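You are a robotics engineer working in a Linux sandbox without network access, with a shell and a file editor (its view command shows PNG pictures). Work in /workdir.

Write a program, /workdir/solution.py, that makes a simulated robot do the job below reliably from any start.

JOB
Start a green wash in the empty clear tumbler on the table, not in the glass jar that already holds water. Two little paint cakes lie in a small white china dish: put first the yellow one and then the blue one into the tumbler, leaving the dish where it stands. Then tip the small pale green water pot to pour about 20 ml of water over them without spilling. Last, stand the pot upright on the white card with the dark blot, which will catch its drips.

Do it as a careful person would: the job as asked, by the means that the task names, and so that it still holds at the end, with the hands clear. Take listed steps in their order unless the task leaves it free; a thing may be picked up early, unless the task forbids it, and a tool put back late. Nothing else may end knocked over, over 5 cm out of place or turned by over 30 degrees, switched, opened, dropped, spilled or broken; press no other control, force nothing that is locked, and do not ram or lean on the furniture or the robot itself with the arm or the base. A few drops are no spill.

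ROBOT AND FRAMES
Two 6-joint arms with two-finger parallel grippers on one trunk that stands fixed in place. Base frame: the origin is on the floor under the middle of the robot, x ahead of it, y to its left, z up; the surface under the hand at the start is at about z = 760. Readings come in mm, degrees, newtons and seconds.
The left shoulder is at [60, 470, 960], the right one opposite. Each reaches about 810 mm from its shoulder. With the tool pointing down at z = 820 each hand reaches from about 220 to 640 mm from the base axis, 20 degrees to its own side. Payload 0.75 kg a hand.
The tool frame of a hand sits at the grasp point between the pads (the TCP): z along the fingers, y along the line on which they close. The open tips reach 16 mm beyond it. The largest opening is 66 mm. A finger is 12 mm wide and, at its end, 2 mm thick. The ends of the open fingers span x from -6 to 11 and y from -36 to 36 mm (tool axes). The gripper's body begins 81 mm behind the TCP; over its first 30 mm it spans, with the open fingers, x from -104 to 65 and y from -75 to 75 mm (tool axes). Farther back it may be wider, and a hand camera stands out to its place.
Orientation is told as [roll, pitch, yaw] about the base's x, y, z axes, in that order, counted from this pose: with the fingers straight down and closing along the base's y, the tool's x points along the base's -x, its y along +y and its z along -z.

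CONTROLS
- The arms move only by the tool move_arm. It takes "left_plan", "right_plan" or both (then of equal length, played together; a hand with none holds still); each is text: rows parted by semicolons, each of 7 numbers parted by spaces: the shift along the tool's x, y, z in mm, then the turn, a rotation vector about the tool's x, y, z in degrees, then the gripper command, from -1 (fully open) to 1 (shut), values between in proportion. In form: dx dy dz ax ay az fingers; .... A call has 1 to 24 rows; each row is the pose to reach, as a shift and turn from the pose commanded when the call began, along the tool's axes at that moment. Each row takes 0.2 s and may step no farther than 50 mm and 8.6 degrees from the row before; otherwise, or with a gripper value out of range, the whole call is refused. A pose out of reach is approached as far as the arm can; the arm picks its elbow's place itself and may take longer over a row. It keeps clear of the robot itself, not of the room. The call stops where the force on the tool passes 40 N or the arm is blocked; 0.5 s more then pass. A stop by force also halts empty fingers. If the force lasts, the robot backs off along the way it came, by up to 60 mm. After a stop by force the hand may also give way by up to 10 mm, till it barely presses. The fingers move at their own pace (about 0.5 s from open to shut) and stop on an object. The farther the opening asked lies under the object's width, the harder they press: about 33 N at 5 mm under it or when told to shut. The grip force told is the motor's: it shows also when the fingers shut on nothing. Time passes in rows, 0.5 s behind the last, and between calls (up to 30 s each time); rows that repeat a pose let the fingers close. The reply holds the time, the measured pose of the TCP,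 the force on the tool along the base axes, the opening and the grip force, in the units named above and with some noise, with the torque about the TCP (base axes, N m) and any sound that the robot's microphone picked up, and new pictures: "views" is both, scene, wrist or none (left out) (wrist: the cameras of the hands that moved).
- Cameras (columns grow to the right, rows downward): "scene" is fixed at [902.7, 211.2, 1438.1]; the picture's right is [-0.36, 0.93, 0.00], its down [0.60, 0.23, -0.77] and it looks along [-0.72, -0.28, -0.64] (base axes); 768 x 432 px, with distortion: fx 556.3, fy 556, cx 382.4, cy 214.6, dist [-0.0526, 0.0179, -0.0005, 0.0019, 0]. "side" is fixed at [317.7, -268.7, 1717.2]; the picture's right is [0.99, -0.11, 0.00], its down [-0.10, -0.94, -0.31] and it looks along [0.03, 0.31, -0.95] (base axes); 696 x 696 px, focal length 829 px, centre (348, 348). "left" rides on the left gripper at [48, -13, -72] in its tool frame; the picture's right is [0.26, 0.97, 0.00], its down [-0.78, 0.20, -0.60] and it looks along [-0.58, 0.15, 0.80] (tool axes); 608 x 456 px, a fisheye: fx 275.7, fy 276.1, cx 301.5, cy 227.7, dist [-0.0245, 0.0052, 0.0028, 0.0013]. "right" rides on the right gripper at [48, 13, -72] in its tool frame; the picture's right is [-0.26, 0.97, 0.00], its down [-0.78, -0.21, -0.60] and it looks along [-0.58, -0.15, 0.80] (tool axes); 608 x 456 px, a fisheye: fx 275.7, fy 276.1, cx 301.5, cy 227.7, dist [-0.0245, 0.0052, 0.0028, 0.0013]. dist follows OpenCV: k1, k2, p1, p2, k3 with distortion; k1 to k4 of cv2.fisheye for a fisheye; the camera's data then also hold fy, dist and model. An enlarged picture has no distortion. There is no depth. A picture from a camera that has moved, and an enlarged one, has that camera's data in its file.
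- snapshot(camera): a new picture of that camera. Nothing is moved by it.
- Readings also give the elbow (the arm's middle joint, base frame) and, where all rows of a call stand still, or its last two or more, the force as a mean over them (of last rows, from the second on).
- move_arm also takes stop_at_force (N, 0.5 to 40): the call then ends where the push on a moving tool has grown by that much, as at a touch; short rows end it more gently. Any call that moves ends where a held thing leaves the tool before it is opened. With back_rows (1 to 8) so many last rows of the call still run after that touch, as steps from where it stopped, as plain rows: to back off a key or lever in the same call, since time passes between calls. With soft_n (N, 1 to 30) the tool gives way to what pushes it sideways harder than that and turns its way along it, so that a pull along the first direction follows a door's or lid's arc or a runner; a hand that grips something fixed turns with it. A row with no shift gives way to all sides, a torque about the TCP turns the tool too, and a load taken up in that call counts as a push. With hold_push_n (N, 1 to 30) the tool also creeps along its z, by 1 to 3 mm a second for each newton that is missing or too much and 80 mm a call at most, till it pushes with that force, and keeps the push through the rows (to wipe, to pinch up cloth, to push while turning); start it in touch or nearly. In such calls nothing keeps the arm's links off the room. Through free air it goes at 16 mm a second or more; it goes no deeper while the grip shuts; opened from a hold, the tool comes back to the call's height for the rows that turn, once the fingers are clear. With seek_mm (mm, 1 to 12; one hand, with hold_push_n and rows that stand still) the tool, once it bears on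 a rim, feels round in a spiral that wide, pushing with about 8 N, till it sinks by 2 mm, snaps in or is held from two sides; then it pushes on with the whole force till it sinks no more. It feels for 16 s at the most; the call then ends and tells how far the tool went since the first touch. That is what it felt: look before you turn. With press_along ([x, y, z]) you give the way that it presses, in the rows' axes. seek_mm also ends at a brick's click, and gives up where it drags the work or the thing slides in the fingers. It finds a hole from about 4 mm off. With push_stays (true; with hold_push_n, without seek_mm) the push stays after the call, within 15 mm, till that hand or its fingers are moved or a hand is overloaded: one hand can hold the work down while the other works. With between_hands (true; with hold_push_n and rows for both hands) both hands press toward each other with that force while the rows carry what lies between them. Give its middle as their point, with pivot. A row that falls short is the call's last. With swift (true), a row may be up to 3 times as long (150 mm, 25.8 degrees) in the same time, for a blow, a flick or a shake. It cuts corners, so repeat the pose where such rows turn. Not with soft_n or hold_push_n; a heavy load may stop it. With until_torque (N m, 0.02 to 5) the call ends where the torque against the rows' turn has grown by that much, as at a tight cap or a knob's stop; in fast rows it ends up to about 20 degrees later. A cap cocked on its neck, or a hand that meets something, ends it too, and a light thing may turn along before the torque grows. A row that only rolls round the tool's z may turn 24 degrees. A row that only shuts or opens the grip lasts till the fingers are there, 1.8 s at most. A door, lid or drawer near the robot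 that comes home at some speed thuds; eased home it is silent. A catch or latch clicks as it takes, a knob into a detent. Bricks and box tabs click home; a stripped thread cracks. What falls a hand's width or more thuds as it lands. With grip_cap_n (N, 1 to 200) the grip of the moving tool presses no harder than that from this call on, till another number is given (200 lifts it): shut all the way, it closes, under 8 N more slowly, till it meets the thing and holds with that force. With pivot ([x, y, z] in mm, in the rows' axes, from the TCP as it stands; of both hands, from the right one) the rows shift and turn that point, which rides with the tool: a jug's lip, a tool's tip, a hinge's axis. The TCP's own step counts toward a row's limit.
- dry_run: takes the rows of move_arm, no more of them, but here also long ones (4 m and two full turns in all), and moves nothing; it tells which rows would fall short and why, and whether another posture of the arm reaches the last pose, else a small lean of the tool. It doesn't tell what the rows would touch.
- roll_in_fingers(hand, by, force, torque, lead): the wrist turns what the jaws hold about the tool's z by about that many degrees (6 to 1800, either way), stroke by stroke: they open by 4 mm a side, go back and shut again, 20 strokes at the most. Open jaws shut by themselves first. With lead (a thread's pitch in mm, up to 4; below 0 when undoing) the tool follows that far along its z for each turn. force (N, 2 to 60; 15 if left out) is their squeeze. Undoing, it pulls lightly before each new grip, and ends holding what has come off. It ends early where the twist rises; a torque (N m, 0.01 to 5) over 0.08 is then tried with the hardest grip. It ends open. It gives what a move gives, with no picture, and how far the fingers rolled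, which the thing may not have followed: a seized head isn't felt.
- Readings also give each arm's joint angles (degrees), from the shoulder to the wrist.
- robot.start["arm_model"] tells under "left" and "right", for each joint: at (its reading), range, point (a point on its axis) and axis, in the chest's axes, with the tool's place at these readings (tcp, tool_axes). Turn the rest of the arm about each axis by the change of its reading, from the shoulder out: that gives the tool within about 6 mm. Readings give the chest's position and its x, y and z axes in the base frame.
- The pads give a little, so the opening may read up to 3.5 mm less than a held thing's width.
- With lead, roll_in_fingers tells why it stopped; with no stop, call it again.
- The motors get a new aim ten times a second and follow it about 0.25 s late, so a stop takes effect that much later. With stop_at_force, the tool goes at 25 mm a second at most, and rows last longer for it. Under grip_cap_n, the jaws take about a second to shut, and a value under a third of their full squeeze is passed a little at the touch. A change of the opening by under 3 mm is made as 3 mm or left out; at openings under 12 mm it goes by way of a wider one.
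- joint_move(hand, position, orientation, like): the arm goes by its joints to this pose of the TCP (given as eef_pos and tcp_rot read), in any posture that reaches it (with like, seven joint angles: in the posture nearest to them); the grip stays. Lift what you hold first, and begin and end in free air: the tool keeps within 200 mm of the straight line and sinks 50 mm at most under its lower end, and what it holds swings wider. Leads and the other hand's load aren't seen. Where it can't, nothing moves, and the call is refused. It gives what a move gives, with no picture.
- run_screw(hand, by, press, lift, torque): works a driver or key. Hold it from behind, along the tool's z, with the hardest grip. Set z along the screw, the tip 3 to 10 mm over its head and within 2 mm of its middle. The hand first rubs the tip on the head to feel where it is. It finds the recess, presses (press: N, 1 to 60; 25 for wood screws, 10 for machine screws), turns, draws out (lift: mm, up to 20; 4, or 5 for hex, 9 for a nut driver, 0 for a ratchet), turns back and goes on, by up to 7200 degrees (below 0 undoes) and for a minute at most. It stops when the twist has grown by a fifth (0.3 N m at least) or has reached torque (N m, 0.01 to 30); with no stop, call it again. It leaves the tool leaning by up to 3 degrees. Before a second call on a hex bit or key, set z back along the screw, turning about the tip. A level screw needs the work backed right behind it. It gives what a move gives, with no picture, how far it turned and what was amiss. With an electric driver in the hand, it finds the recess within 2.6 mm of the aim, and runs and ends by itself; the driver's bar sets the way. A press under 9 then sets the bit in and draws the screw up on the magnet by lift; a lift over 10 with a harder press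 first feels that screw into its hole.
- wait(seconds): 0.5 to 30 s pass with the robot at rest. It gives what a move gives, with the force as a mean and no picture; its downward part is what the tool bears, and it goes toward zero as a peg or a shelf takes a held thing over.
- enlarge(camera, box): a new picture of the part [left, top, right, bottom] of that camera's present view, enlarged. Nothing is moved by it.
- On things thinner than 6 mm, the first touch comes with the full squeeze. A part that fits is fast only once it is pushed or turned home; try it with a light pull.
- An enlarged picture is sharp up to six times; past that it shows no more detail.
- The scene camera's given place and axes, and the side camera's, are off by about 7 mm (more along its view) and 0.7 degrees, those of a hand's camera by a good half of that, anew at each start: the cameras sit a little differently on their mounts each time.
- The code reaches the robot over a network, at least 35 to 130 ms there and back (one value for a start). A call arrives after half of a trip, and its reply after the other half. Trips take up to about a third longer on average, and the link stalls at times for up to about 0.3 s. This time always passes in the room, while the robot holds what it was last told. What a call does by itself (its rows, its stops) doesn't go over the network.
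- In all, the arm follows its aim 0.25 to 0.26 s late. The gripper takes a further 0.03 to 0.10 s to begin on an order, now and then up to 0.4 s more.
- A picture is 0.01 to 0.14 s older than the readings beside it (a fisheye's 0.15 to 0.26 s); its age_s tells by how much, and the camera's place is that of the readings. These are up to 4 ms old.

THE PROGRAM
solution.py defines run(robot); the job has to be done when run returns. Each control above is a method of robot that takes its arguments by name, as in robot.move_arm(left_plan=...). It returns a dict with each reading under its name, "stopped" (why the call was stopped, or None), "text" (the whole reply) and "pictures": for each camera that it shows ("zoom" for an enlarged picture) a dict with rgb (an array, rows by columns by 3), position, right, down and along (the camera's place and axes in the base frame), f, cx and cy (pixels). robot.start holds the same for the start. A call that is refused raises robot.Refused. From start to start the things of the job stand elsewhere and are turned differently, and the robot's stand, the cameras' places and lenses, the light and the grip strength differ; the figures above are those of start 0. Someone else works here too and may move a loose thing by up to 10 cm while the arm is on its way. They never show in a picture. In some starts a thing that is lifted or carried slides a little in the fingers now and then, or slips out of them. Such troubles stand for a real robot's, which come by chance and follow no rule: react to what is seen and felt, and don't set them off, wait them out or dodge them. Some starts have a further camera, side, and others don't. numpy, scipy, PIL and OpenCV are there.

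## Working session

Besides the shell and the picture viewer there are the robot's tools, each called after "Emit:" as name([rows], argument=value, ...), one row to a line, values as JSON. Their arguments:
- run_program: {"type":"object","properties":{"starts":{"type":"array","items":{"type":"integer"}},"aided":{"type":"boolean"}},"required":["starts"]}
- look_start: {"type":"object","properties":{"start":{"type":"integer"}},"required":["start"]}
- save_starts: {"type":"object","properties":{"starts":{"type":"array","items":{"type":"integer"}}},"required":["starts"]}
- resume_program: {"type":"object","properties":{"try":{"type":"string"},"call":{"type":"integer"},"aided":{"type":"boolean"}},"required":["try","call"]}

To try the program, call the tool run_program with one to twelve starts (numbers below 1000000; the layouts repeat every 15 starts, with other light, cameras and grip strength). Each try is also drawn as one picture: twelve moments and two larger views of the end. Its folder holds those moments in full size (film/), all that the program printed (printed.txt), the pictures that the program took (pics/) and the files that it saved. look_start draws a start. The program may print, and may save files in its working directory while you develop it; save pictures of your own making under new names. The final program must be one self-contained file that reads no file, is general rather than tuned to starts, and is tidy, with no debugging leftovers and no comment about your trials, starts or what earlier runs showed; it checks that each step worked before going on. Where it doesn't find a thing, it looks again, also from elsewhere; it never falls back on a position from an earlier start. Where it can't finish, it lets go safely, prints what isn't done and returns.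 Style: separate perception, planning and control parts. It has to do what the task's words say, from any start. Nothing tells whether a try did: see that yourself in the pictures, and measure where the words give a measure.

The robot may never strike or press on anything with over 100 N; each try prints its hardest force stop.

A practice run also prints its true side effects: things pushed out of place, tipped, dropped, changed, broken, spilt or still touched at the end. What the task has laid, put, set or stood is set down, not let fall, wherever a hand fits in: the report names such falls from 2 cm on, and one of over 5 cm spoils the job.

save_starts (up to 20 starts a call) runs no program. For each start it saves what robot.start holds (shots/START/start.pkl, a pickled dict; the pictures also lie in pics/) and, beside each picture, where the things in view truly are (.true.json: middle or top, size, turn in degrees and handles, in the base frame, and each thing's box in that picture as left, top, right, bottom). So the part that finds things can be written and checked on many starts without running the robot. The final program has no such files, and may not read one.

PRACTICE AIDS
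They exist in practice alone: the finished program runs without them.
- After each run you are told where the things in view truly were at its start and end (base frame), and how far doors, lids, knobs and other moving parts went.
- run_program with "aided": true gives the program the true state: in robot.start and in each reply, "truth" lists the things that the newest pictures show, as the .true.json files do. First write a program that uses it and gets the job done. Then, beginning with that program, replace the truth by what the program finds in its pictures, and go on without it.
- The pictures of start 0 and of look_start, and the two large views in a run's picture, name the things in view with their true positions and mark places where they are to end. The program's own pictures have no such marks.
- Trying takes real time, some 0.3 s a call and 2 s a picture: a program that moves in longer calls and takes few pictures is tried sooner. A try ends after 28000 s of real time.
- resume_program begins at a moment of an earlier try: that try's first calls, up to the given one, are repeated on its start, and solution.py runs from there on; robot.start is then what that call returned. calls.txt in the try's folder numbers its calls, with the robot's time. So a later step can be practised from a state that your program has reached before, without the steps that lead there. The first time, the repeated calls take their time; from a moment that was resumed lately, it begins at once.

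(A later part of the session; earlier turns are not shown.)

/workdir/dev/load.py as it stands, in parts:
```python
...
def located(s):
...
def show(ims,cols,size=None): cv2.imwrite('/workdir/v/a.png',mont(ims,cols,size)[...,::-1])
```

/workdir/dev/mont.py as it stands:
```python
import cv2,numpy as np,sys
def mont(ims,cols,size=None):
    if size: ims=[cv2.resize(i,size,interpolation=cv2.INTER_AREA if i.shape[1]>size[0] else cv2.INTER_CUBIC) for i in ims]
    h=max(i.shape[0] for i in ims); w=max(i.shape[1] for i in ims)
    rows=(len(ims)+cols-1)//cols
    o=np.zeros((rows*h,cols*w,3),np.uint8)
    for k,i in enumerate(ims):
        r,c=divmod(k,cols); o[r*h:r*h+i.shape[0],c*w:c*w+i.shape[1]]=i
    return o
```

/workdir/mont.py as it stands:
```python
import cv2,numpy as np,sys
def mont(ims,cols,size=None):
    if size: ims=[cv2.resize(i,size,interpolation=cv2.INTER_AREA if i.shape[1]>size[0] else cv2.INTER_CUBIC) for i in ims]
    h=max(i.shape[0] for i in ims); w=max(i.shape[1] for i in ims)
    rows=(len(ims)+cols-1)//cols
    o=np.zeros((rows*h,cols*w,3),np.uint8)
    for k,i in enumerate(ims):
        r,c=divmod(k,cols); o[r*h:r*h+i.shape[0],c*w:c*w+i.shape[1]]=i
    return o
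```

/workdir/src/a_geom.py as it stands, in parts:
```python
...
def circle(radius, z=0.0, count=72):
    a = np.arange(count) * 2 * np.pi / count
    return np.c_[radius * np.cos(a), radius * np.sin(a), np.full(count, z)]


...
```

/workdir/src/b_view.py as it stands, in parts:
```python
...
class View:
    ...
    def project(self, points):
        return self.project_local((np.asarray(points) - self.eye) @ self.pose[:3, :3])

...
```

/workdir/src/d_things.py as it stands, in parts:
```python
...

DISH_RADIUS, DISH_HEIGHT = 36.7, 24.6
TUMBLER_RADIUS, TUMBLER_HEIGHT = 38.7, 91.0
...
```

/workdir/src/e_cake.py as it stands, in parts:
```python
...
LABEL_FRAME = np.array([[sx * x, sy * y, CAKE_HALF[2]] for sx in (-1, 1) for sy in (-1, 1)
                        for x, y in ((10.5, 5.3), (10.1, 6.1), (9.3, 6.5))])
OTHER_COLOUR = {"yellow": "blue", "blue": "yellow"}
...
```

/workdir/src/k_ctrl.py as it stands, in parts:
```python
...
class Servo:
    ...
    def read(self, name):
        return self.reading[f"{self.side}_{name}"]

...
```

```bash
cd /workdir; cat src/h_arm.py src/k_ctrl.py; cat dev/dbg.py dev/load.py
```

```text
# ======================================================================================
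# Planning: the arm and the hand
# ======================================================================================

UPPER_ARM, ELBOW_SET, FOREARM, HAND_LENGTH = 305.85, 11.23, 300.0, 199.7
JOINT_LOW = np.array([-170.0, -95.0, 27.0, -165.0, -98.0, -170.0])
JOINT_HIGH = np.array([170.0, 66.0, 160.0, 165.0, 118.0, 170.0])


def about_y(angle):
    c, s = np.cos(np.radians(angle)), np.sin(np.radians(angle))
    return np.array([[c, 0, s], [0, 1, 0], [-s, 0, c]])


def about_z(angle):
    c, s = np.cos(np.radians(angle)), np.sin(np.radians(angle))
    return np.array([[c, -s, 0], [s, c, 0], [0, 0, 1]])


class Linkage:
    """Kinematics of one arm. Joints: waist, shoulder, elbow, forearm roll, wrist pitch, wrist roll."""

    def __init__(self, start, side):
        model = start["arm_model"][side]
        self.shoulder = np.add(start["chest position"], model["point"][1])
        mirror = np.sign(model["axis"][0][2])
        self.signs = np.array([mirror, 1, 1, mirror, 1, mirror])
        self.lean, self.roll = np.eye(3), 0.0

    def corrected(self, read, true):
        """A copy that gives the true tool pose near the place where one read and one true pose were taken."""
        other = copy.copy(self)
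        other.shoulder = self.shoulder + true[:3, 3] - read[:3, 3]
        other.roll = turn_of(read[:3, :3].T @ true[:3, :3])[2]
        other.lean = true[:3, :3] @ about_z(-other.roll) @ read[:3, :3].T
        return other

    def from_reading(self, angles):
        return np.delete(angles, 2) * self.signs

    def wrist(self, q):
        reach = (about_y(q[1] + ELBOW_SET) @ UP) * UPPER_ARM + (about_y(q[1] + q[2]) @ UP) * FOREARM
        return self.shoulder + about_z(q[0]) @ reach

    def tool(self, q):
        axes = about_z(q[0]) @ about_y(q[1] + q[2]) @ about_z(q[3]) @ about_y(q[4]) @ about_z(q[5])
        return pose(self.wrist(q) + HAND_LENGTH * axes[:, 2], self.lean @ axes @ about_z(self.roll))

    def postures(self, tool, margin=0.0):
        """The joint angles, elbow up, that give a tool pose: none, one or two sets."""
        axes = self.lean.T @ tool[:3, :3] @ about_z(-self.roll)
        reach = tool[:3, 3] - HAND_LENGTH * axes[:, 2] - self.shoulder
        cosine = (reach @ reach - UPPER_ARM ** 2 - FOREARM ** 2) / (2 * UPPER_ARM * FOREARM)
        if abs(cosine) >= 1:
            return []
        bend = np.arccos(cosine)
        upper = (np.arctan2(np.hypot(reach[0], reach[1]), reach[2])
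                 - np.arctan2(FOREARM * np.sin(bend), UPPER_ARM + FOREARM * cosine))
        arm = np.array([azimuth_of(reach), np.degrees(upper) - ELBOW_SET, np.degrees(bend) + ELBOW_SET])
        m = (about_z(arm[0]) @ about_y(arm[1] + arm[2])).T @ axes
        wrists = [np.degrees([np.arctan2(s * m[1, 2], s * m[0, 2]), s * np.arccos(np.clip(m[2, 2], -1, 1)),
                              np.arctan2(s * m[2, 1], -s * m[2, 0])]) for s in (1, -1)]
        sets = [np.concatenate([arm, wrist]) for wrist in wrists]
        return [q for q in sets if np.all(q > JOINT_LOW + margin) and np.all(q < JOINT_HIGH - margin)]

    def joints(self, tool, like, margin=0.0):
        """The posture for a tool pose that is nearest to the given one, or None."""
        return min(self.postures(tool, margin), key=lambda q: np.abs(q - like).sum(), default=None)

    def trace(self, tools, like, margin=0.0):
        """Postures along closely spaced tool poses, or None where the arm cannot follow them smoothly."""
        path = []
        for tool in tools:
            q = self.joints(tool, like, margin)
            if q is None or np.abs(q - like).max() > 35:
                return None
            path.append(like := q)

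    def radial(self, point):
        """Azimuth of a point as seen from the shoulder."""
        return azimuth_of(np.asarray(point)[:2] - self.shoulder[:2])

    def distance(self, point):
        return np.linalg.norm(np.asarray(point)[:2] - self.shoulder[:2])


def straight(a, b, step=8.0):
    """Poses along the straight way from a to b, without a."""
    distance, angle = pose_gap(a, b)
    count = int(max(distance / step, angle / 3)) + 1
    return [blend(a, b, k / count) for k in range(1, count + 1)]


def box_points(low, high, step):
    """Points on the faces of a box."""
    axes = [np.linspace(a, b, int(np.ceil((b - a) / step)) + 1) for a, b in zip(low, high)]
    points = np.stack(np.meshgrid(*axes), -1).reshape(-1, 3)
    return points[np.any((points == low) | (points == high), axis=1)]


BODY = np.vstack([box_points(low, high, 12) for low, high in (
    ((-30, -75, -115), (30, 75, -81)),
    ((-104, -30, -150), (-30, 30, -81)),
    ((30, -35, -110), (65, 35, -62)),
    ((-45, -45, -200), (45, 45, -115)))])


def finger_points(gap, back):
    """Points on the outside of both fingers, at the given distances from their ends."""
    corners = finger_corners(gap, back)
    following = np.roll(corners, 1, axis=1)
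    points = np.vstack([corners + part * (following - corners) for part in (0, 0.25, 0.5, 0.75)]).reshape(-1, 3)
    return np.vstack([points, points * [1, -1, 1]])


def hand_points(gap):
    return np.vstack([finger_points(gap, np.arange(0, 97, 6)), BODY])

# ======================================================================================
# Control
# ======================================================================================

ROW_MM, ROW_DEGREES, ROW_SECONDS, MOST_ROWS = 49.0, 8.4, 0.2, 19
LEARNT_MISS = np.array([4, 4, 4, 0.8, 0.8, 0.8])


class Servo:
    """Brings one soft-jointed arm to joint angles, as its motors read them.

    A joint stands still till its command leads it by some angle. The commands allow for this
    friction, for the sag under the arm's weight, and for a bias that is learnt from every move.
    """

    def __init__(self, robot, side):
        self.robot, self.side = robot, side
        self.linkage = Linkage(robot.start, side)
        self.reading = robot.start
        self.gap = FULL_GAP
        self.bias = np.zeros(6)
        self.command = self.command_for(self.joints)

    def read(self, name):
        return self.reading[f"{self.side}_{name}"]

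    @property
    def read_pose(self):
        axes = Rotation.from_euler("xyz", self.read("tcp_rot"), degrees=True).as_matrix() @ TOOL_DOWN
        return pose(self.read("eef_pos"), axes)

    @property
    def joints(self):
        rough = self.linkage.from_reading(self.read("joint angles"))
        fine = self.linkage.joints(self.read_pose, rough, margin=-15)
        return fine if fine is not None and np.abs(fine - rough).max() < 1 else rough

    def command_for(self, q, way=0):
        """The commanded pose under which joints that move in these directions (-1, 0 or 1) come to q."""
        stretch = (self.linkage.distance(self.linkage.wrist(q)) - 450) / 100
        friction = np.array([0.12, 1.1 + 0.14 * stretch, 0.45, 0.07, 0.16, 0.07])
        sag = np.array([0, -1.19 - 0.3 * stretch, -0.22, 0, -0.12, 0])
        return nudged(self.linkage.tool(q + sag + friction * way), self.bias)

    def send(self, commands, **options):
        """Plays commanded poses as one call. Returns whether it ran to its end."""
        tools = [self.command]
        for tool in commands:
            last = tools[-1]
            count = int(np.max(np.divide(pose_gap(last, tool), (ROW_MM, ROW_DEGREES)))) + 1
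            tools += [blend(last, tool, k / count) for k in range(1, count + 1)]
        steps = [inverse(self.command) @ tool for tool in tools[1:]]
        rows = [[*step[:3, 3], *turn_of(step[:3, :3]), 1 - 2 * self.gap / FULL_GAP] for step in steps]
        plan = ";".join(" ".join(f"{n:.3f}" for n in row) for row in rows)
        self.reading = self.robot.move_arm(**{f"{self.side}_plan": plan}, **options)
        self.command = self.command_for(self.joints) if self.reading["stopped"] else tools[-1]
        return not self.reading["stopped"]

    def play(self, path, **options):
        """Plays joint angles, one set a row, and learns from where the arm comes to rest."""
        commands, anchor, way = [], self.joints, np.zeros(6)
        for q in path:
            moved = np.abs(q - anchor) > 0.06
            way, anchor = np.where(moved, np.sign(q - anchor), way), np.where(moved, q, anchor)
            commands.append(self.command_for(q, way))
        if not self.send(commands + commands[-1:], **options):
            return False
        wanted, reached = self.linkage.tool(path[-1]), self.read_pose
        miss = np.r_[wanted[:3, 3] - reached[:3, 3], turn_of(wanted[:3, :3] @ reached[:3, :3].T)]
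        self.bias += 0.5 * np.clip(miss, -LEARNT_MISS, LEARNT_MISS)
        return True

    def follow(self, path, pace=200.0, turn_pace=35.0, **options):
        """Moves through joint waypoints, starting and ending softly. Paces are the highest speeds a second."""
        path = np.vstack([self.joints, path])
        path = np.vstack([np.linspace(a, b, int(np.abs(b - a).max() / 2) + 1, endpoint=False)
                          for a, b in zip(path, path[1:])] + [path[-1]])
        tools = [self.linkage.tool(q) for q in path]
        gaps = np.array([pose_gap(a, b) for a, b in zip(tools, tools[1:])])
        seconds = np.maximum(np.max(gaps / [pace, turn_pace], axis=1), np.abs(np.diff(path, axis=0)).max(1) / 50)
        clock = np.r_[0, np.cumsum(seconds + 1e-6)]
        rows = max(2, int(np.ceil(1.5 * clock[-1] / ROW_SECONDS)))
        calls = -(-rows // MOST_ROWS)
        part = np.linspace(0, 1, -(-rows // calls) + 1)[1:]
        for call in range(calls):
            times = (call + part * part * (3 - 2 * part)) * clock[-1] / calls
            if not self.play(np.array([np.interp(times, clock, q) for q in path.T]).T, **options):
                return False
        return True

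    def relax(self, rows=1, **options):
        """Takes the strain off the joints, so that they don't creep on."""
        return self.send([self.command_for(self.joints)] * rows, **options)


class Arm(Servo):
    """An arm that knows where its tool truly is, by locating its hand camera on the table map."""

    def __init__(self, robot, side):
        super().__init__(robot, side)
        self.view = View(robot.start["pictures"][side])
        self.view.balance()
        self.mount = self.told_mount = inverse(self.read_pose) @ self.view.told
        self.model = self.linkage
        self.table = None
        self.located = False

    @property
    def pose(self):
        return self.model.tool(self.joints)

    def believe(self, view):
        """Corrects the arm's model by a view whose true pose is known."""
        self.model = self.linkage.corrected(view.told @ inverse(self.told_mount), view.pose @ inverse(self.mount))

    def look(self):
        """A view from the hand at rest, located on the table map where that can be done."""
        self.relax(rows=2, views="wrist")
        view = View(self.reading["pictures"][self.side])
        view.pose, view.gain = self.pose @ self.mount, self.view.gain
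        view.hidden = hand_shadow(view, self.pose, self.read("finger_gap"))
        view.balance()
        self.view = view
        self.located = self.table is not None and (self.table.locate(view) or self.table.locate(view, search=70))
        if self.located:
            self.believe(view)
        return view

    def enlarge(self, point, radius):
        """An enlarged view of what lies round a point of the last view."""
        half = max(radius / self.view.mm_per_pixel(point), 40)
        middle = np.clip(self.view.project(point), 10, self.view.size - 10)
        box = np.r_[np.maximum(middle - half, 0), np.minimum(middle + half, self.view.size)]
        zoom = View(self.robot.enlarge(camera=self.side, box=[int(n) for n in box])["pictures"]["zoom"])
        zoom.pose, zoom.gain = self.view.pose @ inverse(self.view.told) @ zoom.told, self.view.gain
        zoom.hidden = hand_shadow(zoom, self.view.pose @ inverse(self.mount), self.read("finger_gap"))
        return zoom

    def swing_to(self, q, **options):
        """Goes to a posture by the straight way of the joints."""
        if not self.follow([q], **options):
            raise Trouble(f"the {self.side} arm was stopped on its way: {self.reading['stopped']}")

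    def glide(self, tools, pace=120.0, **options):
        """Moves the tool along straight lines through the poses. Returns whether it ran unstopped."""
        ends = [self.pose, *tools]
        path = self.model.trace([tool for a, b in zip(ends, ends[1:]) for tool in straight(a, b)], self.joints, -4)
        if path is None:
            raise Trouble(f"a pose is out of the {self.side} arm's reach")
        return self.follow(path, pace, **options)

    def miss(self, tool):
        """From where the fingertips are to where they should be."""
        return apply(tool, TIP_MIDDLE) - apply(self.pose, TIP_MIDDLE)

    def settle(self, tool, tolerance, tries=4):
        """Corrects the tool's pose till the fingertips are within the tolerance, or the tries are used up."""
        for _ in range(tries):
            if np.linalg.norm(self.miss(tool)) < tolerance or not self.glide([tool]):
                break
        return np.linalg.norm(self.miss(tool)) < tolerance

    def set_fingers(self, gap, **options):
        """Opens or shuts the fingers to a gap and returns the gap that they have then."""
        self.gap = gap
        self.relax(rows=4, **options)
        return self.read("finger_gap")

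import pickle
np.set_printoptions(suppress=True,precision=2,linewidth=200)
LOG=[]
def keep(tag,view,**k):
    v=copy.copy(view); d=dict(v.__dict__); LOG.append(dict(tag=tag,view=d,**k))
def dump(**k): pickle.dump((LOG,k),open('log.pkl','wb'))
def fixed_zoom(robot,name,view,point,radius):
    half=radius/view.mm_per_pixel(point); m=view.project(point); box=np.r_[np.maximum(m-half,0),np.minimum(m+half,view.size)]
    z=View(robot.enlarge(camera=name,box=[int(n) for n in box])['pictures']['zoom']); z.pose,z.gain=view.pose@inverse(view.told)@z.told,view.gain; return z
def survey(robot):
    arms={s:Arm(robot,s) for s in('left','right')}; views={s:[a.view] for s,a in arms.items()}
    def post(a,p,slant=0,spin=0): return a.model.joints(pose(p,slanted(a.model.radial(p),slant,spin)),[0,0,90,0,60,0])
    for s,sg in(('left',1),('right',-1)):
        a=arms[s]
        for p in([330,285*sg,1060],[400,155*sg,960]): a.swing_to(post(a,p),pace=350,turn_pace=50); views[s].insert(0,a.look())
        a.park=post(a,[260,480*sg,1060]); a.swing_to(a.park,pace=350,turn_pace=50)
        a.mount=calibrate_mount(views[s],a.told_mount)
        for v in views[s]: v.pose=v.told@inverse(a.told_mount)@a.mount
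    fixed={n:View(robot.snapshot(camera=n)['pictures'][n]) for n in('scene','side') if n in robot.start['pictures']}
    for v in fixed.values(): v.balance()
    table,placed=map_table(list(fixed.values()),list(views.values()))
    for s,a in arms.items():
        a.table=table; a.believe(views[s][0])
        for v in views[s]: v.hidden=hand_shadow(v,v.pose@inverse(a.mount),FULL_GAP)
    sheet=Sheet([220,-380],[680,480])
    at={k:search(placed,globals()[k+'_score'],sheet)[0] for k in('dish','tumbler','pot','card')}
    print(at); return arms,fixed,table,at,post
MOVES=[]
_send=Servo.send
def _logged(self,commands,**o):
    b=self.joints; c0=self.command.copy(); t0=self.reading['clock']; r=_send(self,commands,**o)
    MOVES.append(dict(side=self.side,before=b,c0=c0,cmds=np.array(commands),after=self.joints,t0=t0,t=self.reading['clock'],stopped=self.reading['stopped'],F=self.read('wrist_force'),gap=self.read('finger_gap'))); return r
Servo.send=_logged
def dump(**k): pickle.dump((LOG,dict(k,moves=MOVES)),open('log.pkl','wb'))
import sys,time,pickle,glob,os
sys.path.insert(0,'/workdir/dev')
from mont import mont
for _f in sorted(glob.glob('/workdir/src/*.py')): exec(compile(open(_f).read(),_f,'exec'))
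np.set_printoptions(suppress=True,precision=2,linewidth=200)
STARTS=[0,3,7,12,14,19,20,26]
def rpose(r,h): return pose(r[h+'_eef_pos'],Rotation.from_euler('xyz',r[h+'_tcp_rot'],degrees=True).as_matrix()@TOOL_DOWN)
def getlog(s):
    L=pickle.load(open(f'/workdir/runs/007_start{s}/log.pkl','rb'))
    for l in L: l['v']=View(l['pic'])
    return L
def located(s):
    f=f'/workdir/v/loc{s}.pkl'; L=getlog(s)
    if not os.path.exists(f):
        for l in L:
            if not l['zoom']: l['v'].balance()
        t=time.time()
        hands=[[l['v'] for l in L if l['cam']==h and l['tag'] in('survey','start')][::-1] for h in('left','right')]
        M,placed=map_table([l['v'] for l in L if l['tag']=='clear'],hands); print(s,'map',len(placed),'of',6+sum(l['tag']=='clear' for l in L),round(time.time()-t,1))
        for k,l in enumerate(L):
            v=l['v']
            if l['tag'].endswith('w'):
                ref=hands[l['cam']=='right'][0]; v.pose=v.told@inverse(ref.told)@ref.pose
                t=time.time();ok=M.locate(v); ok or print('   ',l['tag'],ok,getattr(v,'info',0),round(time.time()-t,1))
            if l['zoom']: p=L[k-1]['v']; v.pose=p.pose@inverse(p.told)@v.told; v.gain=p.gain
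        pickle.dump([(l['v'].pose,l['v'].gain) for l in L],open(f,'wb'))
    for l,(p,g) in zip(L,pickle.load(open(f,'rb'))): l['v'].pose=p; l['v'].gain=g
    return L
def gettruth(s): return {t['name']:t for t in pickle.load(open(f'/workdir/runs/007_start{s}/log.pkl','rb'))[0]['read']['truth']}
from plot import plot
def runlog(run,s):
    LOG,k=pickle.load(open(glob.glob(f'/workdir/runs/{run:03d}_start{s}/log.pkl')[0],'rb'))
    for l in LOG:
        v=View.__new__(View); v.__dict__.update(l['view']); l['v']=v
    return LOG,k
def show(ims,cols,size=None): cv2.imwrite('/workdir/v/a.png',mont(ims,cols,size)[...,::-1])
```

View /workdir/start0/pics/000_scene.png

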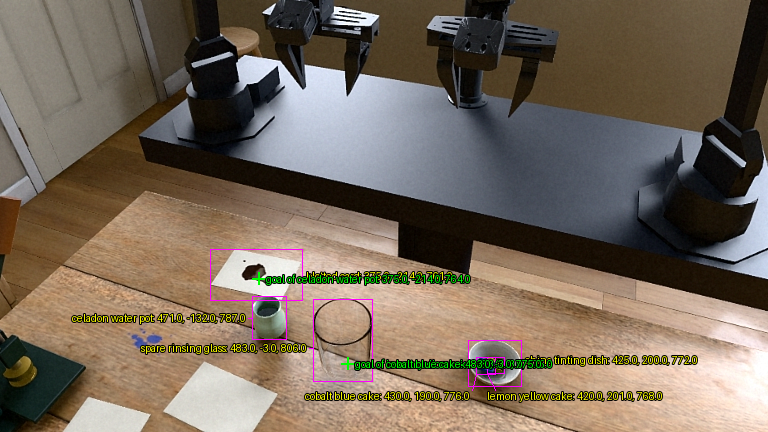

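```bash
cd /workdir; cat v/t10.py; echo ------; cat v/t8.py; echo -----; cat dev/e8.py; cat dev/mont.py; ls runs/013_start0 runs/013_start0/pics | head -50
```

```text
exec(open('/workdir/dev/load.py').read())
ims=[]
for s in (0,7,12,19,26):
    L=located(s); T=gettruth(s); V=[]
    for l in L:
        if l['tag']=='dish': v=l['v']; v.hidden=np.zeros(v.rgb.shape[:2],bool); V.append(v)
    ds=[fit_rim(v,white_edge,T['china tinting dish']['centre'][:2],37,24.6)[0] for v in V]; d=ds[-1]
    for v,e in zip(V,ds): v.pose[:2,3]+=d-e
    im=[v.rgb.copy() for v in V]
    for c in('yellow','blue'):
        t=time.time(); P=fit_cake(V,c,on_table(d,12))
        if P is None: print(s,c,None); continue
        print(s,c,P[:3,3]-on_table(d),'long',P[:3,0],'up',P[:3,2],'res %.2f %.1fs'%(V[0].info,time.time()-t))
        for v,i in zip(V,im):
            u=v.project(apply(P,CAKE_CORNERS))
            for a in range(8):
                for b in(1,2,4):
                    if not a&b: cv2.line(i,tuple(np.round(u[a]).astype(int)),tuple(np.round(u[a|b]).astype(int)),(255,0,0),1)
            mk=cake_marks(v,c,on_table(d,12),45)
            for p in mk[2]: i[int(p[1]),int(p[0])]=(0,255,0)
            if c=='yellow':
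                q=v.on_plane(mk[2],P[2,3]+4); q=np.abs(apply(inverse(P),q)); print('     frame',len(q),np.median(q[(q[:,1]<4)&(q[:,0]>9),0]).round(2),np.median(q[(q[:,0]<8)&(q[:,1]>5.3),1]).round(2),end='')
    if s in(0,7,26): ims+=[cv2.getRectSubPix(i,(220,220),tuple(map(float,v.project(on_table(d,12))))) for v,i in zip(V,im)]
print(apply(P,CAKE_CORNERS)-on_table(d))
show(ims,3,(440,440))
------
exec(open('/workdir/dev/load.py').read())
def rescale(L,k):
    z=[l for l in L if l['tag']=='dish'][0]['v']; xy,_=fit_rim(z,white_edge,k['at']['dish'],37,24.6); r=np.median(np.linalg.norm(z.info-xy,axis=1)); h=z.eye[2]-760
    s=((r/37)*(h-24.6)+24.6)/h; c=on_table(xy)
    for l in L: l['v'].pose[:3,3]=c+(l['v'].eye-c)/s
    print('scale',s)
def feat(v): c=v.colours(1.0); return 2*c[...,1]-1.5*c[...,0]
def silhouette(v,xy,prof,n=14):
    "rim points of each cone segment + vertex circles, kept where on the outer silhouette"
    e=v.eye-on_table(xy); D=np.hypot(e[0],e[1]); a0=np.arctan2(e[1],e[0]); P=[];N=[]
    for (r0,z0),(r1,z1) in zip(prof,prof[1:]):
        m=(r1-r0)/(z1-z0); c=(r0+m*(e[2]-z0))/D
        if abs(c)<1:
            for sg in(1,-1):
                a=a0+sg*np.arccos(c); t=np.linspace(.1,.9,n); r=r0+(r1-r0)*t
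                P.append(np.c_[r*np.cos(a),r*np.sin(a),z0+(z1-z0)*t]); N.append(np.tile(unit([np.cos(a),np.sin(a),-m]),(n,1)))
    return np.vstack(P)+on_table(xy),np.vstack(N)
def mask(v,xy,prof):
    m=np.zeros(v.rgb.shape[:2],np.uint8)
    for a,b in zip(prof,prof[1:]): cv2.fillConvexPoly(m,cv2.convexHull(np.round(v.project(np.vstack([circle(*a),circle(*b)])+on_table(xy))).astype(np.int32)),1)
    return m
data=[]
for s in(0,7):
    L,k=runlog(13,s); rescale(L,k); data.append(([l['v'] for l in L if l['tag']=='pot'],k['at']['pot']+[1,0]))
x=np.r_[data[0][1],data[1][1],15.5,23.8,11,23.8,28,17.8,44.5,20.8,53.7, 19.3,54.7, 16,44.5, 21,30,21,30]
def un(x): return np.array([[x[4],0],*x[5:13].reshape(4,2)]),x[13:15],x[15:17]
def items(x,i,v):
    prof,mouth,neck=un(x); xy=x[2*i:2*i+2]; O=on_table(xy); out=[]
    try: P,N=silhouette(v,xy,prof); out.append(('sil',P,unit(v.project(P+.01*N)-v.project(P))))
    except ValueError: pass
    for nm,ring in [('ring',r) for r in prof[[0,1,2,4]]]+[('mouth',mouth),('neck',neck),('water',x[17+2*i:19+2*i])]:
        P=circle(*ring,count=90)+O; out.append((nm,P,normals_of(v.project(P))))
    return out
def within(v,P,O,ring,g=0):
    c=v.eye+(P-v.eye)*((760+ring[1]-v.eye[2])/(P[:,2]-v.eye[2]))[:,None]; return np.linalg.norm((c-O)[:,:2],axis=1)<ring[0]+g
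for reach in(3,2,1,1,.7):
    obs=[]; ims=[]
    for i,(V,_) in enumerate(data):
        for v in V:
            prof,mouth,neck=un(x); xy=x[2*i:2*i+2]; O=on_table(xy); m=mask(v,xy,prof); f=feat(v); px=v.mm_per_pixel(O+[0,0,40]); im=v.rgb.copy(); c=v.colours(1.5)+4; wf=100*np.log(c[...,2]/c[...,1])
            for n,(nm,P,nr) in enumerate(items(x,i,v)):
                u=v.project(P)
                if nm in('sil','ring'): ok=sample(m,(u+2.5*nr)[None])[0]==0; q,r=find_steps(-f,u,nr,reach/px); ok&=r>3
                if nm=='mouth': ok=within(v,P,O,neck,-.3)|((v.eye[2]<850)&(((P-O)@(v.eye-O)*1)>2500)); q,r=find_steps(f,u,nr,reach/px); ok&=r>3
                if nm=='neck': ok=within(v,P,O,mouth,-.7)&within(v,P,O,x[17+2*i:19+2*i],-1); q,r=find_steps(f,u,nr,reach/px); ok&=r>3
                if nm=='water': ok=within(v,P,O,mouth,-.7)&within(v,P,O,neck,-.5); q,r=find_steps(-wf,u,nr,reach/px); ok&=r>1.5
                obs.append((i,v,n,ok,q,px))
                for p in u[ok]: cv2.circle(im,tuple(np.round(p).astype(int)),2,(255,0,0),-1)
            ims.append(im)
    def res(y):
        C={}; o=[]
        for i,v,n,ok,q,px in obs:
            if id(v) not in C: C[id(v)]=items(y,i,v)
            if n<len(C[id(v)]) and len(C[id(v)][n][1])==len(ok): _,P,nr=C[id(v)][n]; o.append((np.sum((v.project(P)-q)*nr,1)*px)[ok])
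            else: o.append(np.zeros(ok.sum()))
        return np.r_[np.concatenate(o),(y-x)*.05]
    f=least_squares(res,x,loss='cauchy',f_scale=reach/5,max_nfev=10); x=f.x
print(x[:4],un(x),x[17:],np.median(np.abs(f.fun))); show(ims[:4],2,(608,608))
-----
def run(robot):
    arms,fixed,table,at,post=survey(robot); L,R=arms['left'],arms['right']
    rng=np.random.default_rng(1)
    def view_from(a,xy,h,back,z,slant,tag,rad):
        az=a.model.radial(xy); p=on_table(xy,z)-heading(az)*back
        def q(p): return a.linkage.joints(pose(p-(a.model.shoulder-a.linkage.shoulder),slanted(a.linkage.radial(p-(a.model.shoulder-a.linkage.shoulder)),slant)),[0,0,90,0,20,0])
        hi=q(np.array([p[0],p[1],max(p[2]+40,930)])); a.swing_to(hi); a.look()
        a.follow([q(p+[0,0,d]) for d in(40,20,0)],120); v=a.look(); print(tag,a.located,end=' ')
        keep(tag+'w',v); keep(tag,a.enlarge(on_table(xy,h),rad))
        t=q(p)
        for i in range(2): a.follow([t])
        a.follow([q(p+[0,0,d]) for d in(20,40)]+[hi])
    try:
        view_from(L,at['dish'],12,30,140,0,'dish',50)
        view_from(L,at['dish'],12,70,45,30,'dish',50)
        view_from(L,at['dish'],12,130,35,30,'dish',50)
        view_from(L,at['tumbler'],45,120,60,35,'tumbler',75)
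        view_from(L,at['tumbler'],45,30,150,20,'tumbler',75)
        L.swing_to(L.park)
        view_from(R,at['pot'],28,20,130,5,'pot',42)
        view_from(R,at['pot'],28,80,40,32,'pot',42)
        view_from(R,at['pot'],28,60,85,25,'pot',42)
        view_from(R,at['pot'],28,30,100,15,'pot',42)
        for i in range(8):
            p=np.array([rng.uniform(330,480),rng.uniform(-250,-50),rng.uniform(930,980)]); T=pose(p,slanted(R.model.radial(p),rng.uniform(5,20),rng.uniform(-60,60)))
            R.swing_to(R.model.joints(T,R.joints))
            for d in(-30,-10,0,0):
                T=shifted(T,[0,0,d]); R.glide([T],60)
    finally: dump(at=at)
import cv2,numpy as np,sys
def mont(ims,cols,size=None):
    if size: ims=[cv2.resize(i,size,interpolation=cv2.INTER_AREA if i.shape[1]>size[0] else cv2.INTER_CUBIC) for i in ims]
    h=max(i.shape[0] for i in ims); w=max(i.shape[1] for i in ims)
    rows=(len(ims)+cols-1)//cols
    o=np.zeros((rows*h,cols*w,3),np.uint8)
    for k,i in enumerate(ims):
        r,c=divmod(k,cols); o[r*h:r*h+i.shape[0],c*w:c*w+i.shape[1]]=i
    return o
runs/013_start0:
calls.txt
film
film.png
log.pkl
pics
printed.txt
solution.py

runs/013_start0/pics:
000_left.json
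000_left.png
000_right.json
000_right.png
000_scene.json
000_scene.png
000_side.json
000_side.png
002_left.json
002_left.png
005_left.json
005_left.png
009_right.json
009_right.png
011_right.json
011_right.png
014_scene.json
014_scene.png
015_side.json
015_side.png
018_left.json
018_left.png
020_left.json
020_left.png
021_zoom.json
021_zoom.png
028_left.json
028_left.png
030_left.json
030_left.png
032_zoom.json
032_zoom.png
038_left.json
038_left.png
041_left.json
041_left.png
042_zoom.json
042_zoom.png
048_left.json
048_left.png
```

```bash
cd /workdir; sed -i 's/for x, y in ((10.5, 5.3), (10.1, 6.1), (9.3, 6.5))/for x, y in ((10.25, 4.9), (9.85, 5.7), (9.05, 6.1))/' src/e_cake.py; sed -i 's/DISH_RADIUS, DISH_HEIGHT = 36.7, 24.6/DISH_RADIUS, DISH_HEIGHT = 37.0, 24.6/' src/d_things.py; python3 v/t10.py
```

```text
0 yellow [-4.88  0.84  8.42] long [ 0.01  1.   -0.02] up [-0.03  0.02  1.  ] res 0.15 0.7s
     frame 124 10.28 6.1     frame 148 10.26 6.120 blue [  5.31 -10.37  16.11] long [ 0.04  1.   -0.04] up [0.18 0.03 0.98] res 0.11 0.6s
7 yellow [-5.    0.73  8.66] long [ 0.    1.   -0.05] up [-0.03  0.05  1.  ] res 0.19 0.7s
     frame 191 10.18 6.1     frame 175 10.22 6.047 blue [  5.29 -10.23  15.97] long [ 0.03  1.   -0.02] up [0.18 0.02 0.98] res 0.16 0.6s
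12 yellow [-4.42  0.82  8.66] long [ 0.    1.   -0.03] up [-0.15  0.03  0.99] res 0.19 0.7s
     frame 143 10.32 6.08     frame 148 10.13 6.0912 blue [  5.45 -10.32  16.18] long [ 0.03  1.   -0.02] up [0.17 0.02 0.99] res 0.19 0.5s
19 yellow [-4.42  0.88  8.53] long [-0.    1.   -0.02] up [-0.15  0.02  0.99] res 0.15 0.7s
     frame 139 10.25 6.05     frame 153 10.22 6.0419 blue [  5.34 -10.31  16.26] long [ 0.03  1.   -0.03] up [0.18 0.02 0.98] res 0.17 0.6s
26 yellow [-4.73  0.99  8.71] long [-0.01  1.    0.01] up [-0.04 -0.01  1.  ] res 0.17 0.7s
     frame 154 10.33 6.08     frame 183 10.32 6.1526 blue [  5.71 -10.32  16.46] long [ 0.02  1.   -0.02] up [0.17 0.01 0.99] res 0.15 0.6s
[[ 12.62 -22.57  11.34]
 [ 13.99 -22.47  19.22]
 [ -3.14 -22.15  14.08]
 [ -1.77 -22.06  21.96]
 [ 13.18   1.42  10.96]
 [ 14.55   1.52  18.84]
 [ -2.58   1.84  13.7 ]
 [ -1.2    1.93  21.58]]
```

View /workdir/v/a.png

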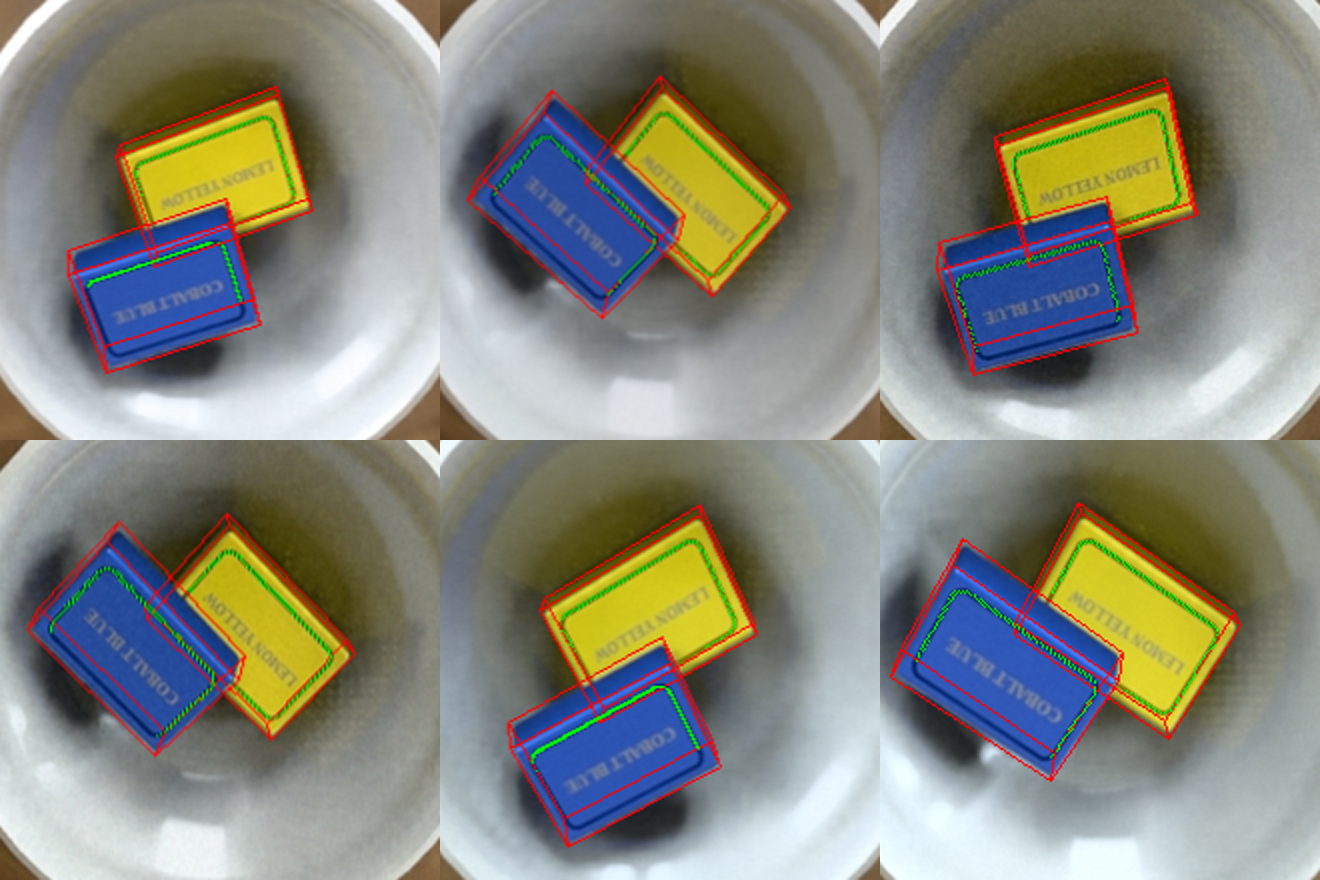

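```bash
cd /workdir; cat v/p2.py; echo; cat v/p1.py; cat runs/013_start0/calls.txt | head -20 | cut -c1-220
```

```text
exec(open('/workdir/dev/load.py').read())
st=pickle.load(open('shots/0/start.pkl','rb'))
rows=[]
for s in(0,7):
  L,k=runlog(13,s)
  for side in('left','right'):
    K=Linkage(st,side)
    for m in k['moves']:
        if m['side']!=side or abs(m['after'][4])<20: continue
        w=np.zeros(6)
        for j in range(6):
            path=np.r_[m['c0'][j],m['cmds'][:,j]]; d=np.diff(path); d=d[np.abs(d)>0.02]; mv=m['after'][j]-m['before'][j]
            w[j]=0 if not len(d) or abs(mv)<0.06 else np.sign(d[-1])
        rows.append((s,side,w,m['cmds'][-1]-m['after'],m['after']-m['before'],K.distance(K.wrist(m['after'])),m['after'],len(m['cmds']),np.abs(m['cmds'][-1]-m['cmds'][max(-4,-len(m['cmds']))])))
W=np.array([r[2] for r in rows]);Ld=np.array([r[3] for r in rows]);Mv=np.array([r[4] for r in rows]);Rr=np.array([r[5] for r in rows]);Q=np.array([r[6] for r in rows]);V=np.array([r[8] for r in rows])
G=np.array([[r[0]==s and r[1]==h for s in(0,7) for h in('left','right')] for r in rows],float)
res=np.full(Ld.shape,np.nan)
for j in range(6):
    ok=W[:,j]!=0; big=np.minimum(np.abs(Mv[:,j]),2)/2; x=(Rr-450)/100
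    A=np.c_[G,W[:,j],W[:,j]*big,x,x*W[:,j],W[:,j]*np.minimum(V[:,j],5)]
    f=least_squares(lambda c:(A@c-Ld[:,j])[ok],np.zeros(A.shape[1]),loss='cauchy',f_scale=.25); res[ok,j]=-f.fun
    print(j,ok.sum(),'bias',f.x[:4],'w,wbig,r,rw,wv',f.x[4:],'mad %.2f'%(1.48*np.median(np.abs(f.fun))))
import numpy.ma as ma
print(ma.corrcoef(ma.masked_invalid(np.clip(res,-.6,.6)).T).data)
for j in range(6):
    a,b=res[1:,j],res[:-1,j]; ok=np.isfinite(a+b)&(np.abs(Mv[1:,j])<1.5); print(j,'autocorr small',ok.sum(),np.corrcoef(np.clip(a[ok],-.6,.6),np.clip(b[ok],-.6,.6))[0,1].round(2))
print('---')
Ks={h:Linkage(st,h) for h in('left','right')}
use=[r for r in rows if r[2][1]!=0]
def resid(x):
    out=[]
    for r in use:
        s,h,w,ld,mv,rad,q=r[:7]; K=Ks[h]; X=(rad-450)/100; big=np.minimum(np.abs(mv),2)/2
        lead=w*(x[0:6]+x[6:12]*big); lead[1]+=x[12]+x[13]*X+x[14]*X*w[1]; lead[2]+=x[15]; lead[4]+=x[16]
        g=[s==a and h==b for a in(0,7) for b in('left','right')].index(True); E=x[17+6*g:23+6*g]
        A=K.tool(q+ld-lead); c=np.array([400,0,900.]); A=pose(c+E[:3]+turn(E[3:])@(A[:3,3]-c),turn(E[3:])@A[:3,:3]); B=K.tool(q)
        out.append(np.r_[A[:3,3]-B[:3,3],5*turn_of(A[:3,:3]@B[:3,:3].T)])
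    return np.r_[np.ravel(out),x*.3]
f=least_squares(resid,np.zeros(41),loss='cauchy',f_scale=1.5,max_nfev=15); R=f.fun[:-41].reshape(-1,6)
print('fric',f.x[:6],'big',f.x[6:12],'sh',f.x[12:15],f.x[15:17]); print(f.x[17:].reshape(4,6)); print(len(R),'mad',1.48*np.median(np.abs(R),0)/[1,1,1,5,5,5],'p90',np.percentile(np.abs(R),90,axis=0)/[1,1,1,5,5,5])
dn=np.array([r[2][1]>0 for r in use]); print('down',1.48*np.median(np.abs(R[dn]),0)[:3],'up',1.48*np.median(np.abs(R[~dn]),0)[:3])

exec(open('/workdir/dev/load.py').read())
L=pickle.load(open(sorted(glob.glob('runs/*_start0/log.pkl'))[-1],'rb'))
for tag in '01234':
    q=np.array([l[3]-l[2] for l in L if l[0]==tag]); p=np.array([l[5][:3,3] for l in L if l[0]==tag]); print(tag,'std q',q.std(0),'std p',p.std(0),'step',np.diff(p,axis=0).std(0))
V=[View(l[6]) for l in L if l[6] is not None]
for v in V: v.balance()
M=TableMap(V[:1])
for v in V[1:]:
    M.locate(v,search=10); print('read move',v.told[:3,3]-V[0].told[:3,3],turn_of(v.told[:3,:3]@V[0].told[:3,:3].T),'seen-read',v.pose[:3,3]-v.told[:3,3],turn_of(v.pose[:3,:3]@v.told[:3,:3].T))
1 2.4 s move_arm
2 3.4 s move_arm
3 5.4 s move_arm
4 6.4 s move_arm
5 10.1 s move_arm
6 12.5 s move_arm
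7 13.5 s move_arm
8 15.5 s move_arm
9 16.5 s move_arm
10 20.1 s move_arm
11 20.2 s snapshot
12 20.3 s snapshot
13 49.2 s move_arm
14 50.2 s move_arm
15 52.7 s move_arm
16 53.7 s move_arm
17 54.8 s enlarge
18 56.0 s move_arm
19 57.2 s move_arm
20 58.4 s move_arm
```

```bash
cd /workdir; cat > v/m.py <<'E'
exec(open('/workdir/dev/load.py').read())
import json
ims=[]
for s in (1,3,4,10,11,0):
    st=pickle.load(open(f'shots/{s}/start.pkl','rb')); P=st['pictures']; print(s,list(P))
    ims.append(np.asarray(P['scene']['rgb']))
show(ims,2,(768,432))
print(json.load(open(glob.glob('shots/1/pics/*scene.true.json')[0])))
E
python3 v/m.py | cut -c1-1500
```

```text
1 ['scene', 'right', 'left', 'side']
3 ['scene', 'right', 'left', 'side']
4 ['scene', 'right', 'left', 'side']
10 ['scene', 'right', 'left', 'side']
11 ['scene', 'right', 'left', 'side']
0 ['scene', 'right', 'left', 'side']
{'time_s': 0.0, 'things': [{'name': 'lemon yellow cake', 'centre': [520.0, 201.0, 768.0], 'size': [24.0, 16.0, 8.0], 'yaw': -90.0, 'tilt': 0, 'foot_top_z': [764.0, 772.0], 'box': [481, 229, 493, 239]}, {'name': 'spare rinsing glass', 'centre': [419.0, 74.0, 806.0], 'size': [80.0, 78.0, 92.0], 'yaw': 163.0, 'tilt': 0, 'foot_top_z': [760.0, 852.0], 'box': [397, 205, 436, 258]}, {'name': 'cobalt blue cake', 'centre': [531.0, 190.0, 776.0], 'size': [24.0, 16.0, 8.0], 'yaw': -92.0, 'tilt': 10, 'foot_top_z': [770.0, 781.0], 'box': [482, 233, 495, 246]}, {'name': 'celadon water pot', 'centre': [530.0, -172.0, 787.0], 'size': [48.0, 47.0, 55.0], 'yaw': -67.0, 'tilt': 0, 'foot_top_z': [760.0, 815.0], 'box': [353, 343, 380, 374]}, {'name': 'blotted card', 'centre': [411.0, -115.0, 761.0], 'size': [127.0, 89.0, 2.0], 'yaw': 119.0, 'tilt': 0, 'foot_top_z': [760.0, 761.0], 'box': [314, 266, 377, 335]}, {'name':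 'china tinting dish', 'centre': [525.0, 200.0, 772.0], 'size': [74.0, 72.0, 25.0], 'yaw': -90.0, 'tilt': 0, 'foot_top_z': [760.0, 785.0], 'box': [473, 219, 508, 249]}]}
```

View /workdir/v/a.png

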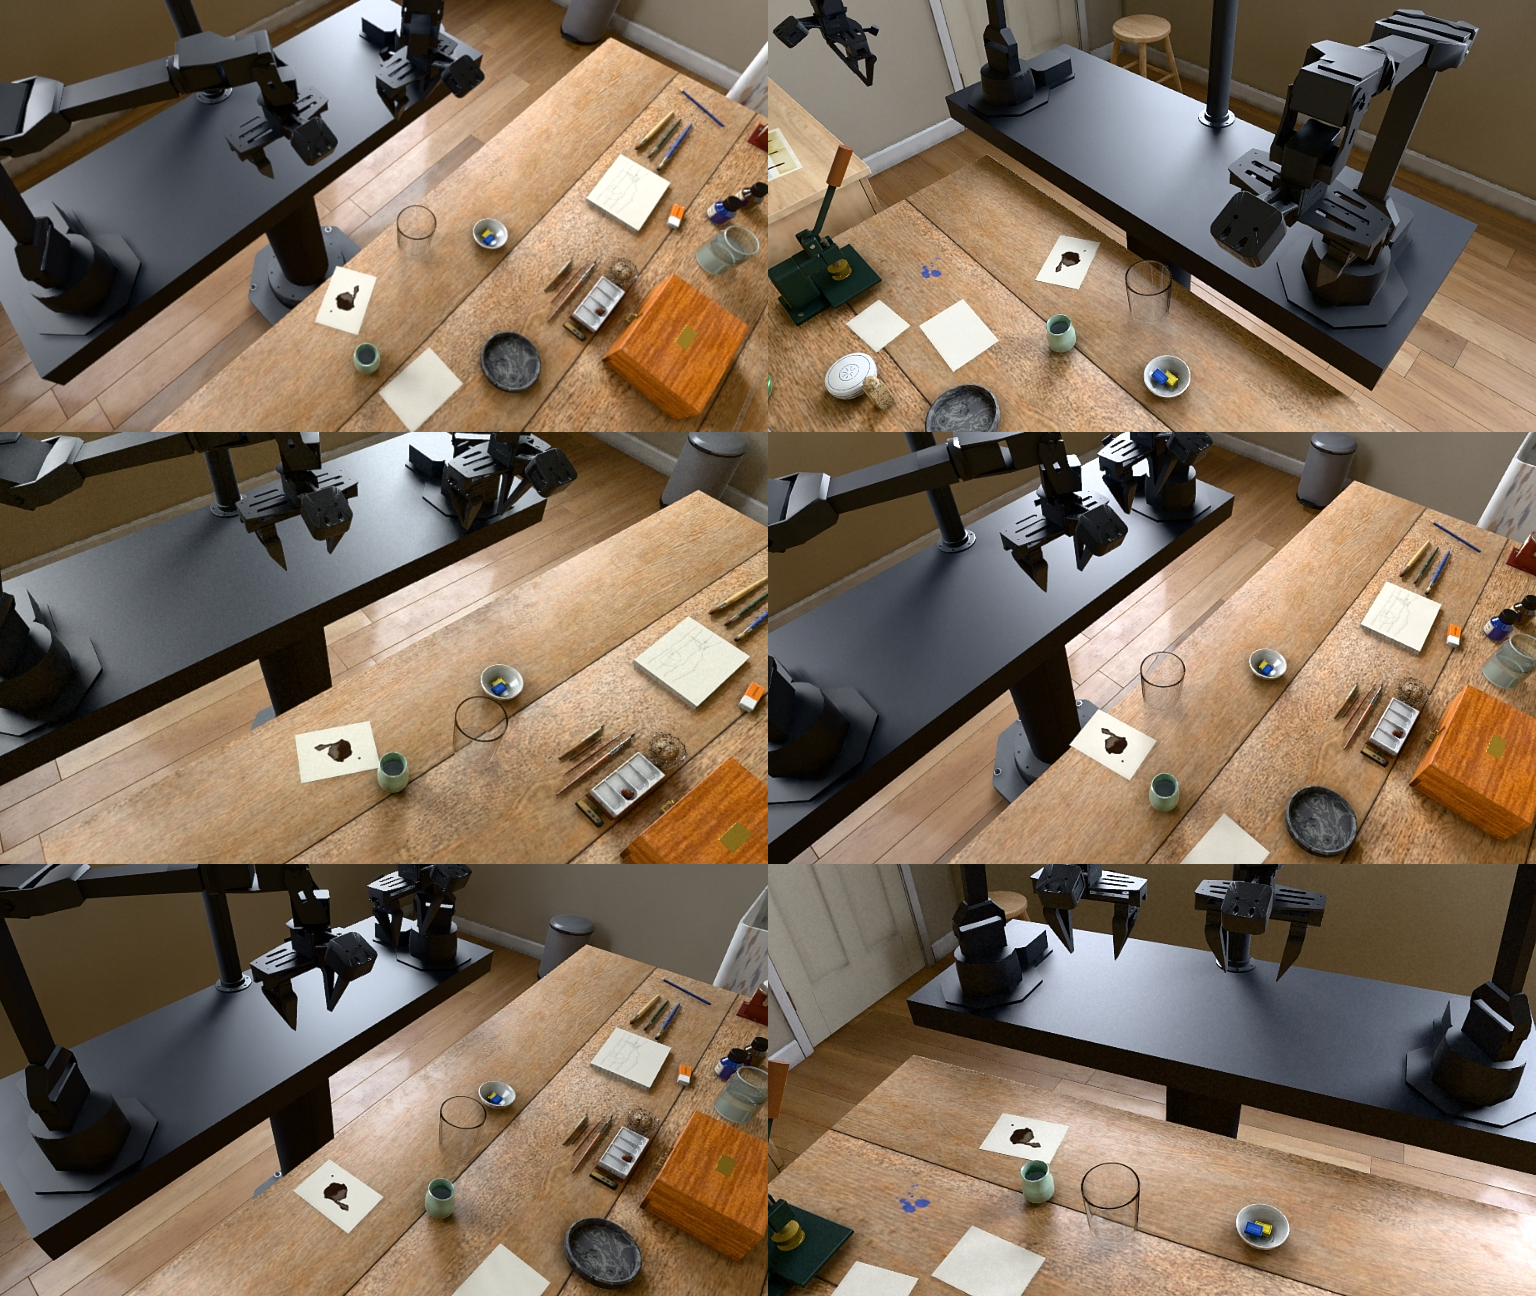

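```bash
cd /workdir; cat > v/m.py <<'E'
exec(open('/workdir/dev/load.py').read())
ims=[]
L=located(0)
for l in L:
    if l['tag']=='clear':
        v=l['v']; im=v.rgb.copy()
        lo,hi=np.array([-150,-620,793.]),np.array([190,620,833.])
        for z in (lo[2],hi[2]):
          for x in (170,190,210):
            P=np.c_[np.full(60,x),np.linspace(lo[1],hi[1],60),np.full(60,z)]
            for p in v.project(P): cv2.circle(im,tuple(np.round(p).astype(int)),1,(255,0,0) if z>800 else (0,255,0),-1)
        ims.append(im)
show(ims,2)
E
python3 v/m.py | cut -c1-1500
```

```text
(no output)
```

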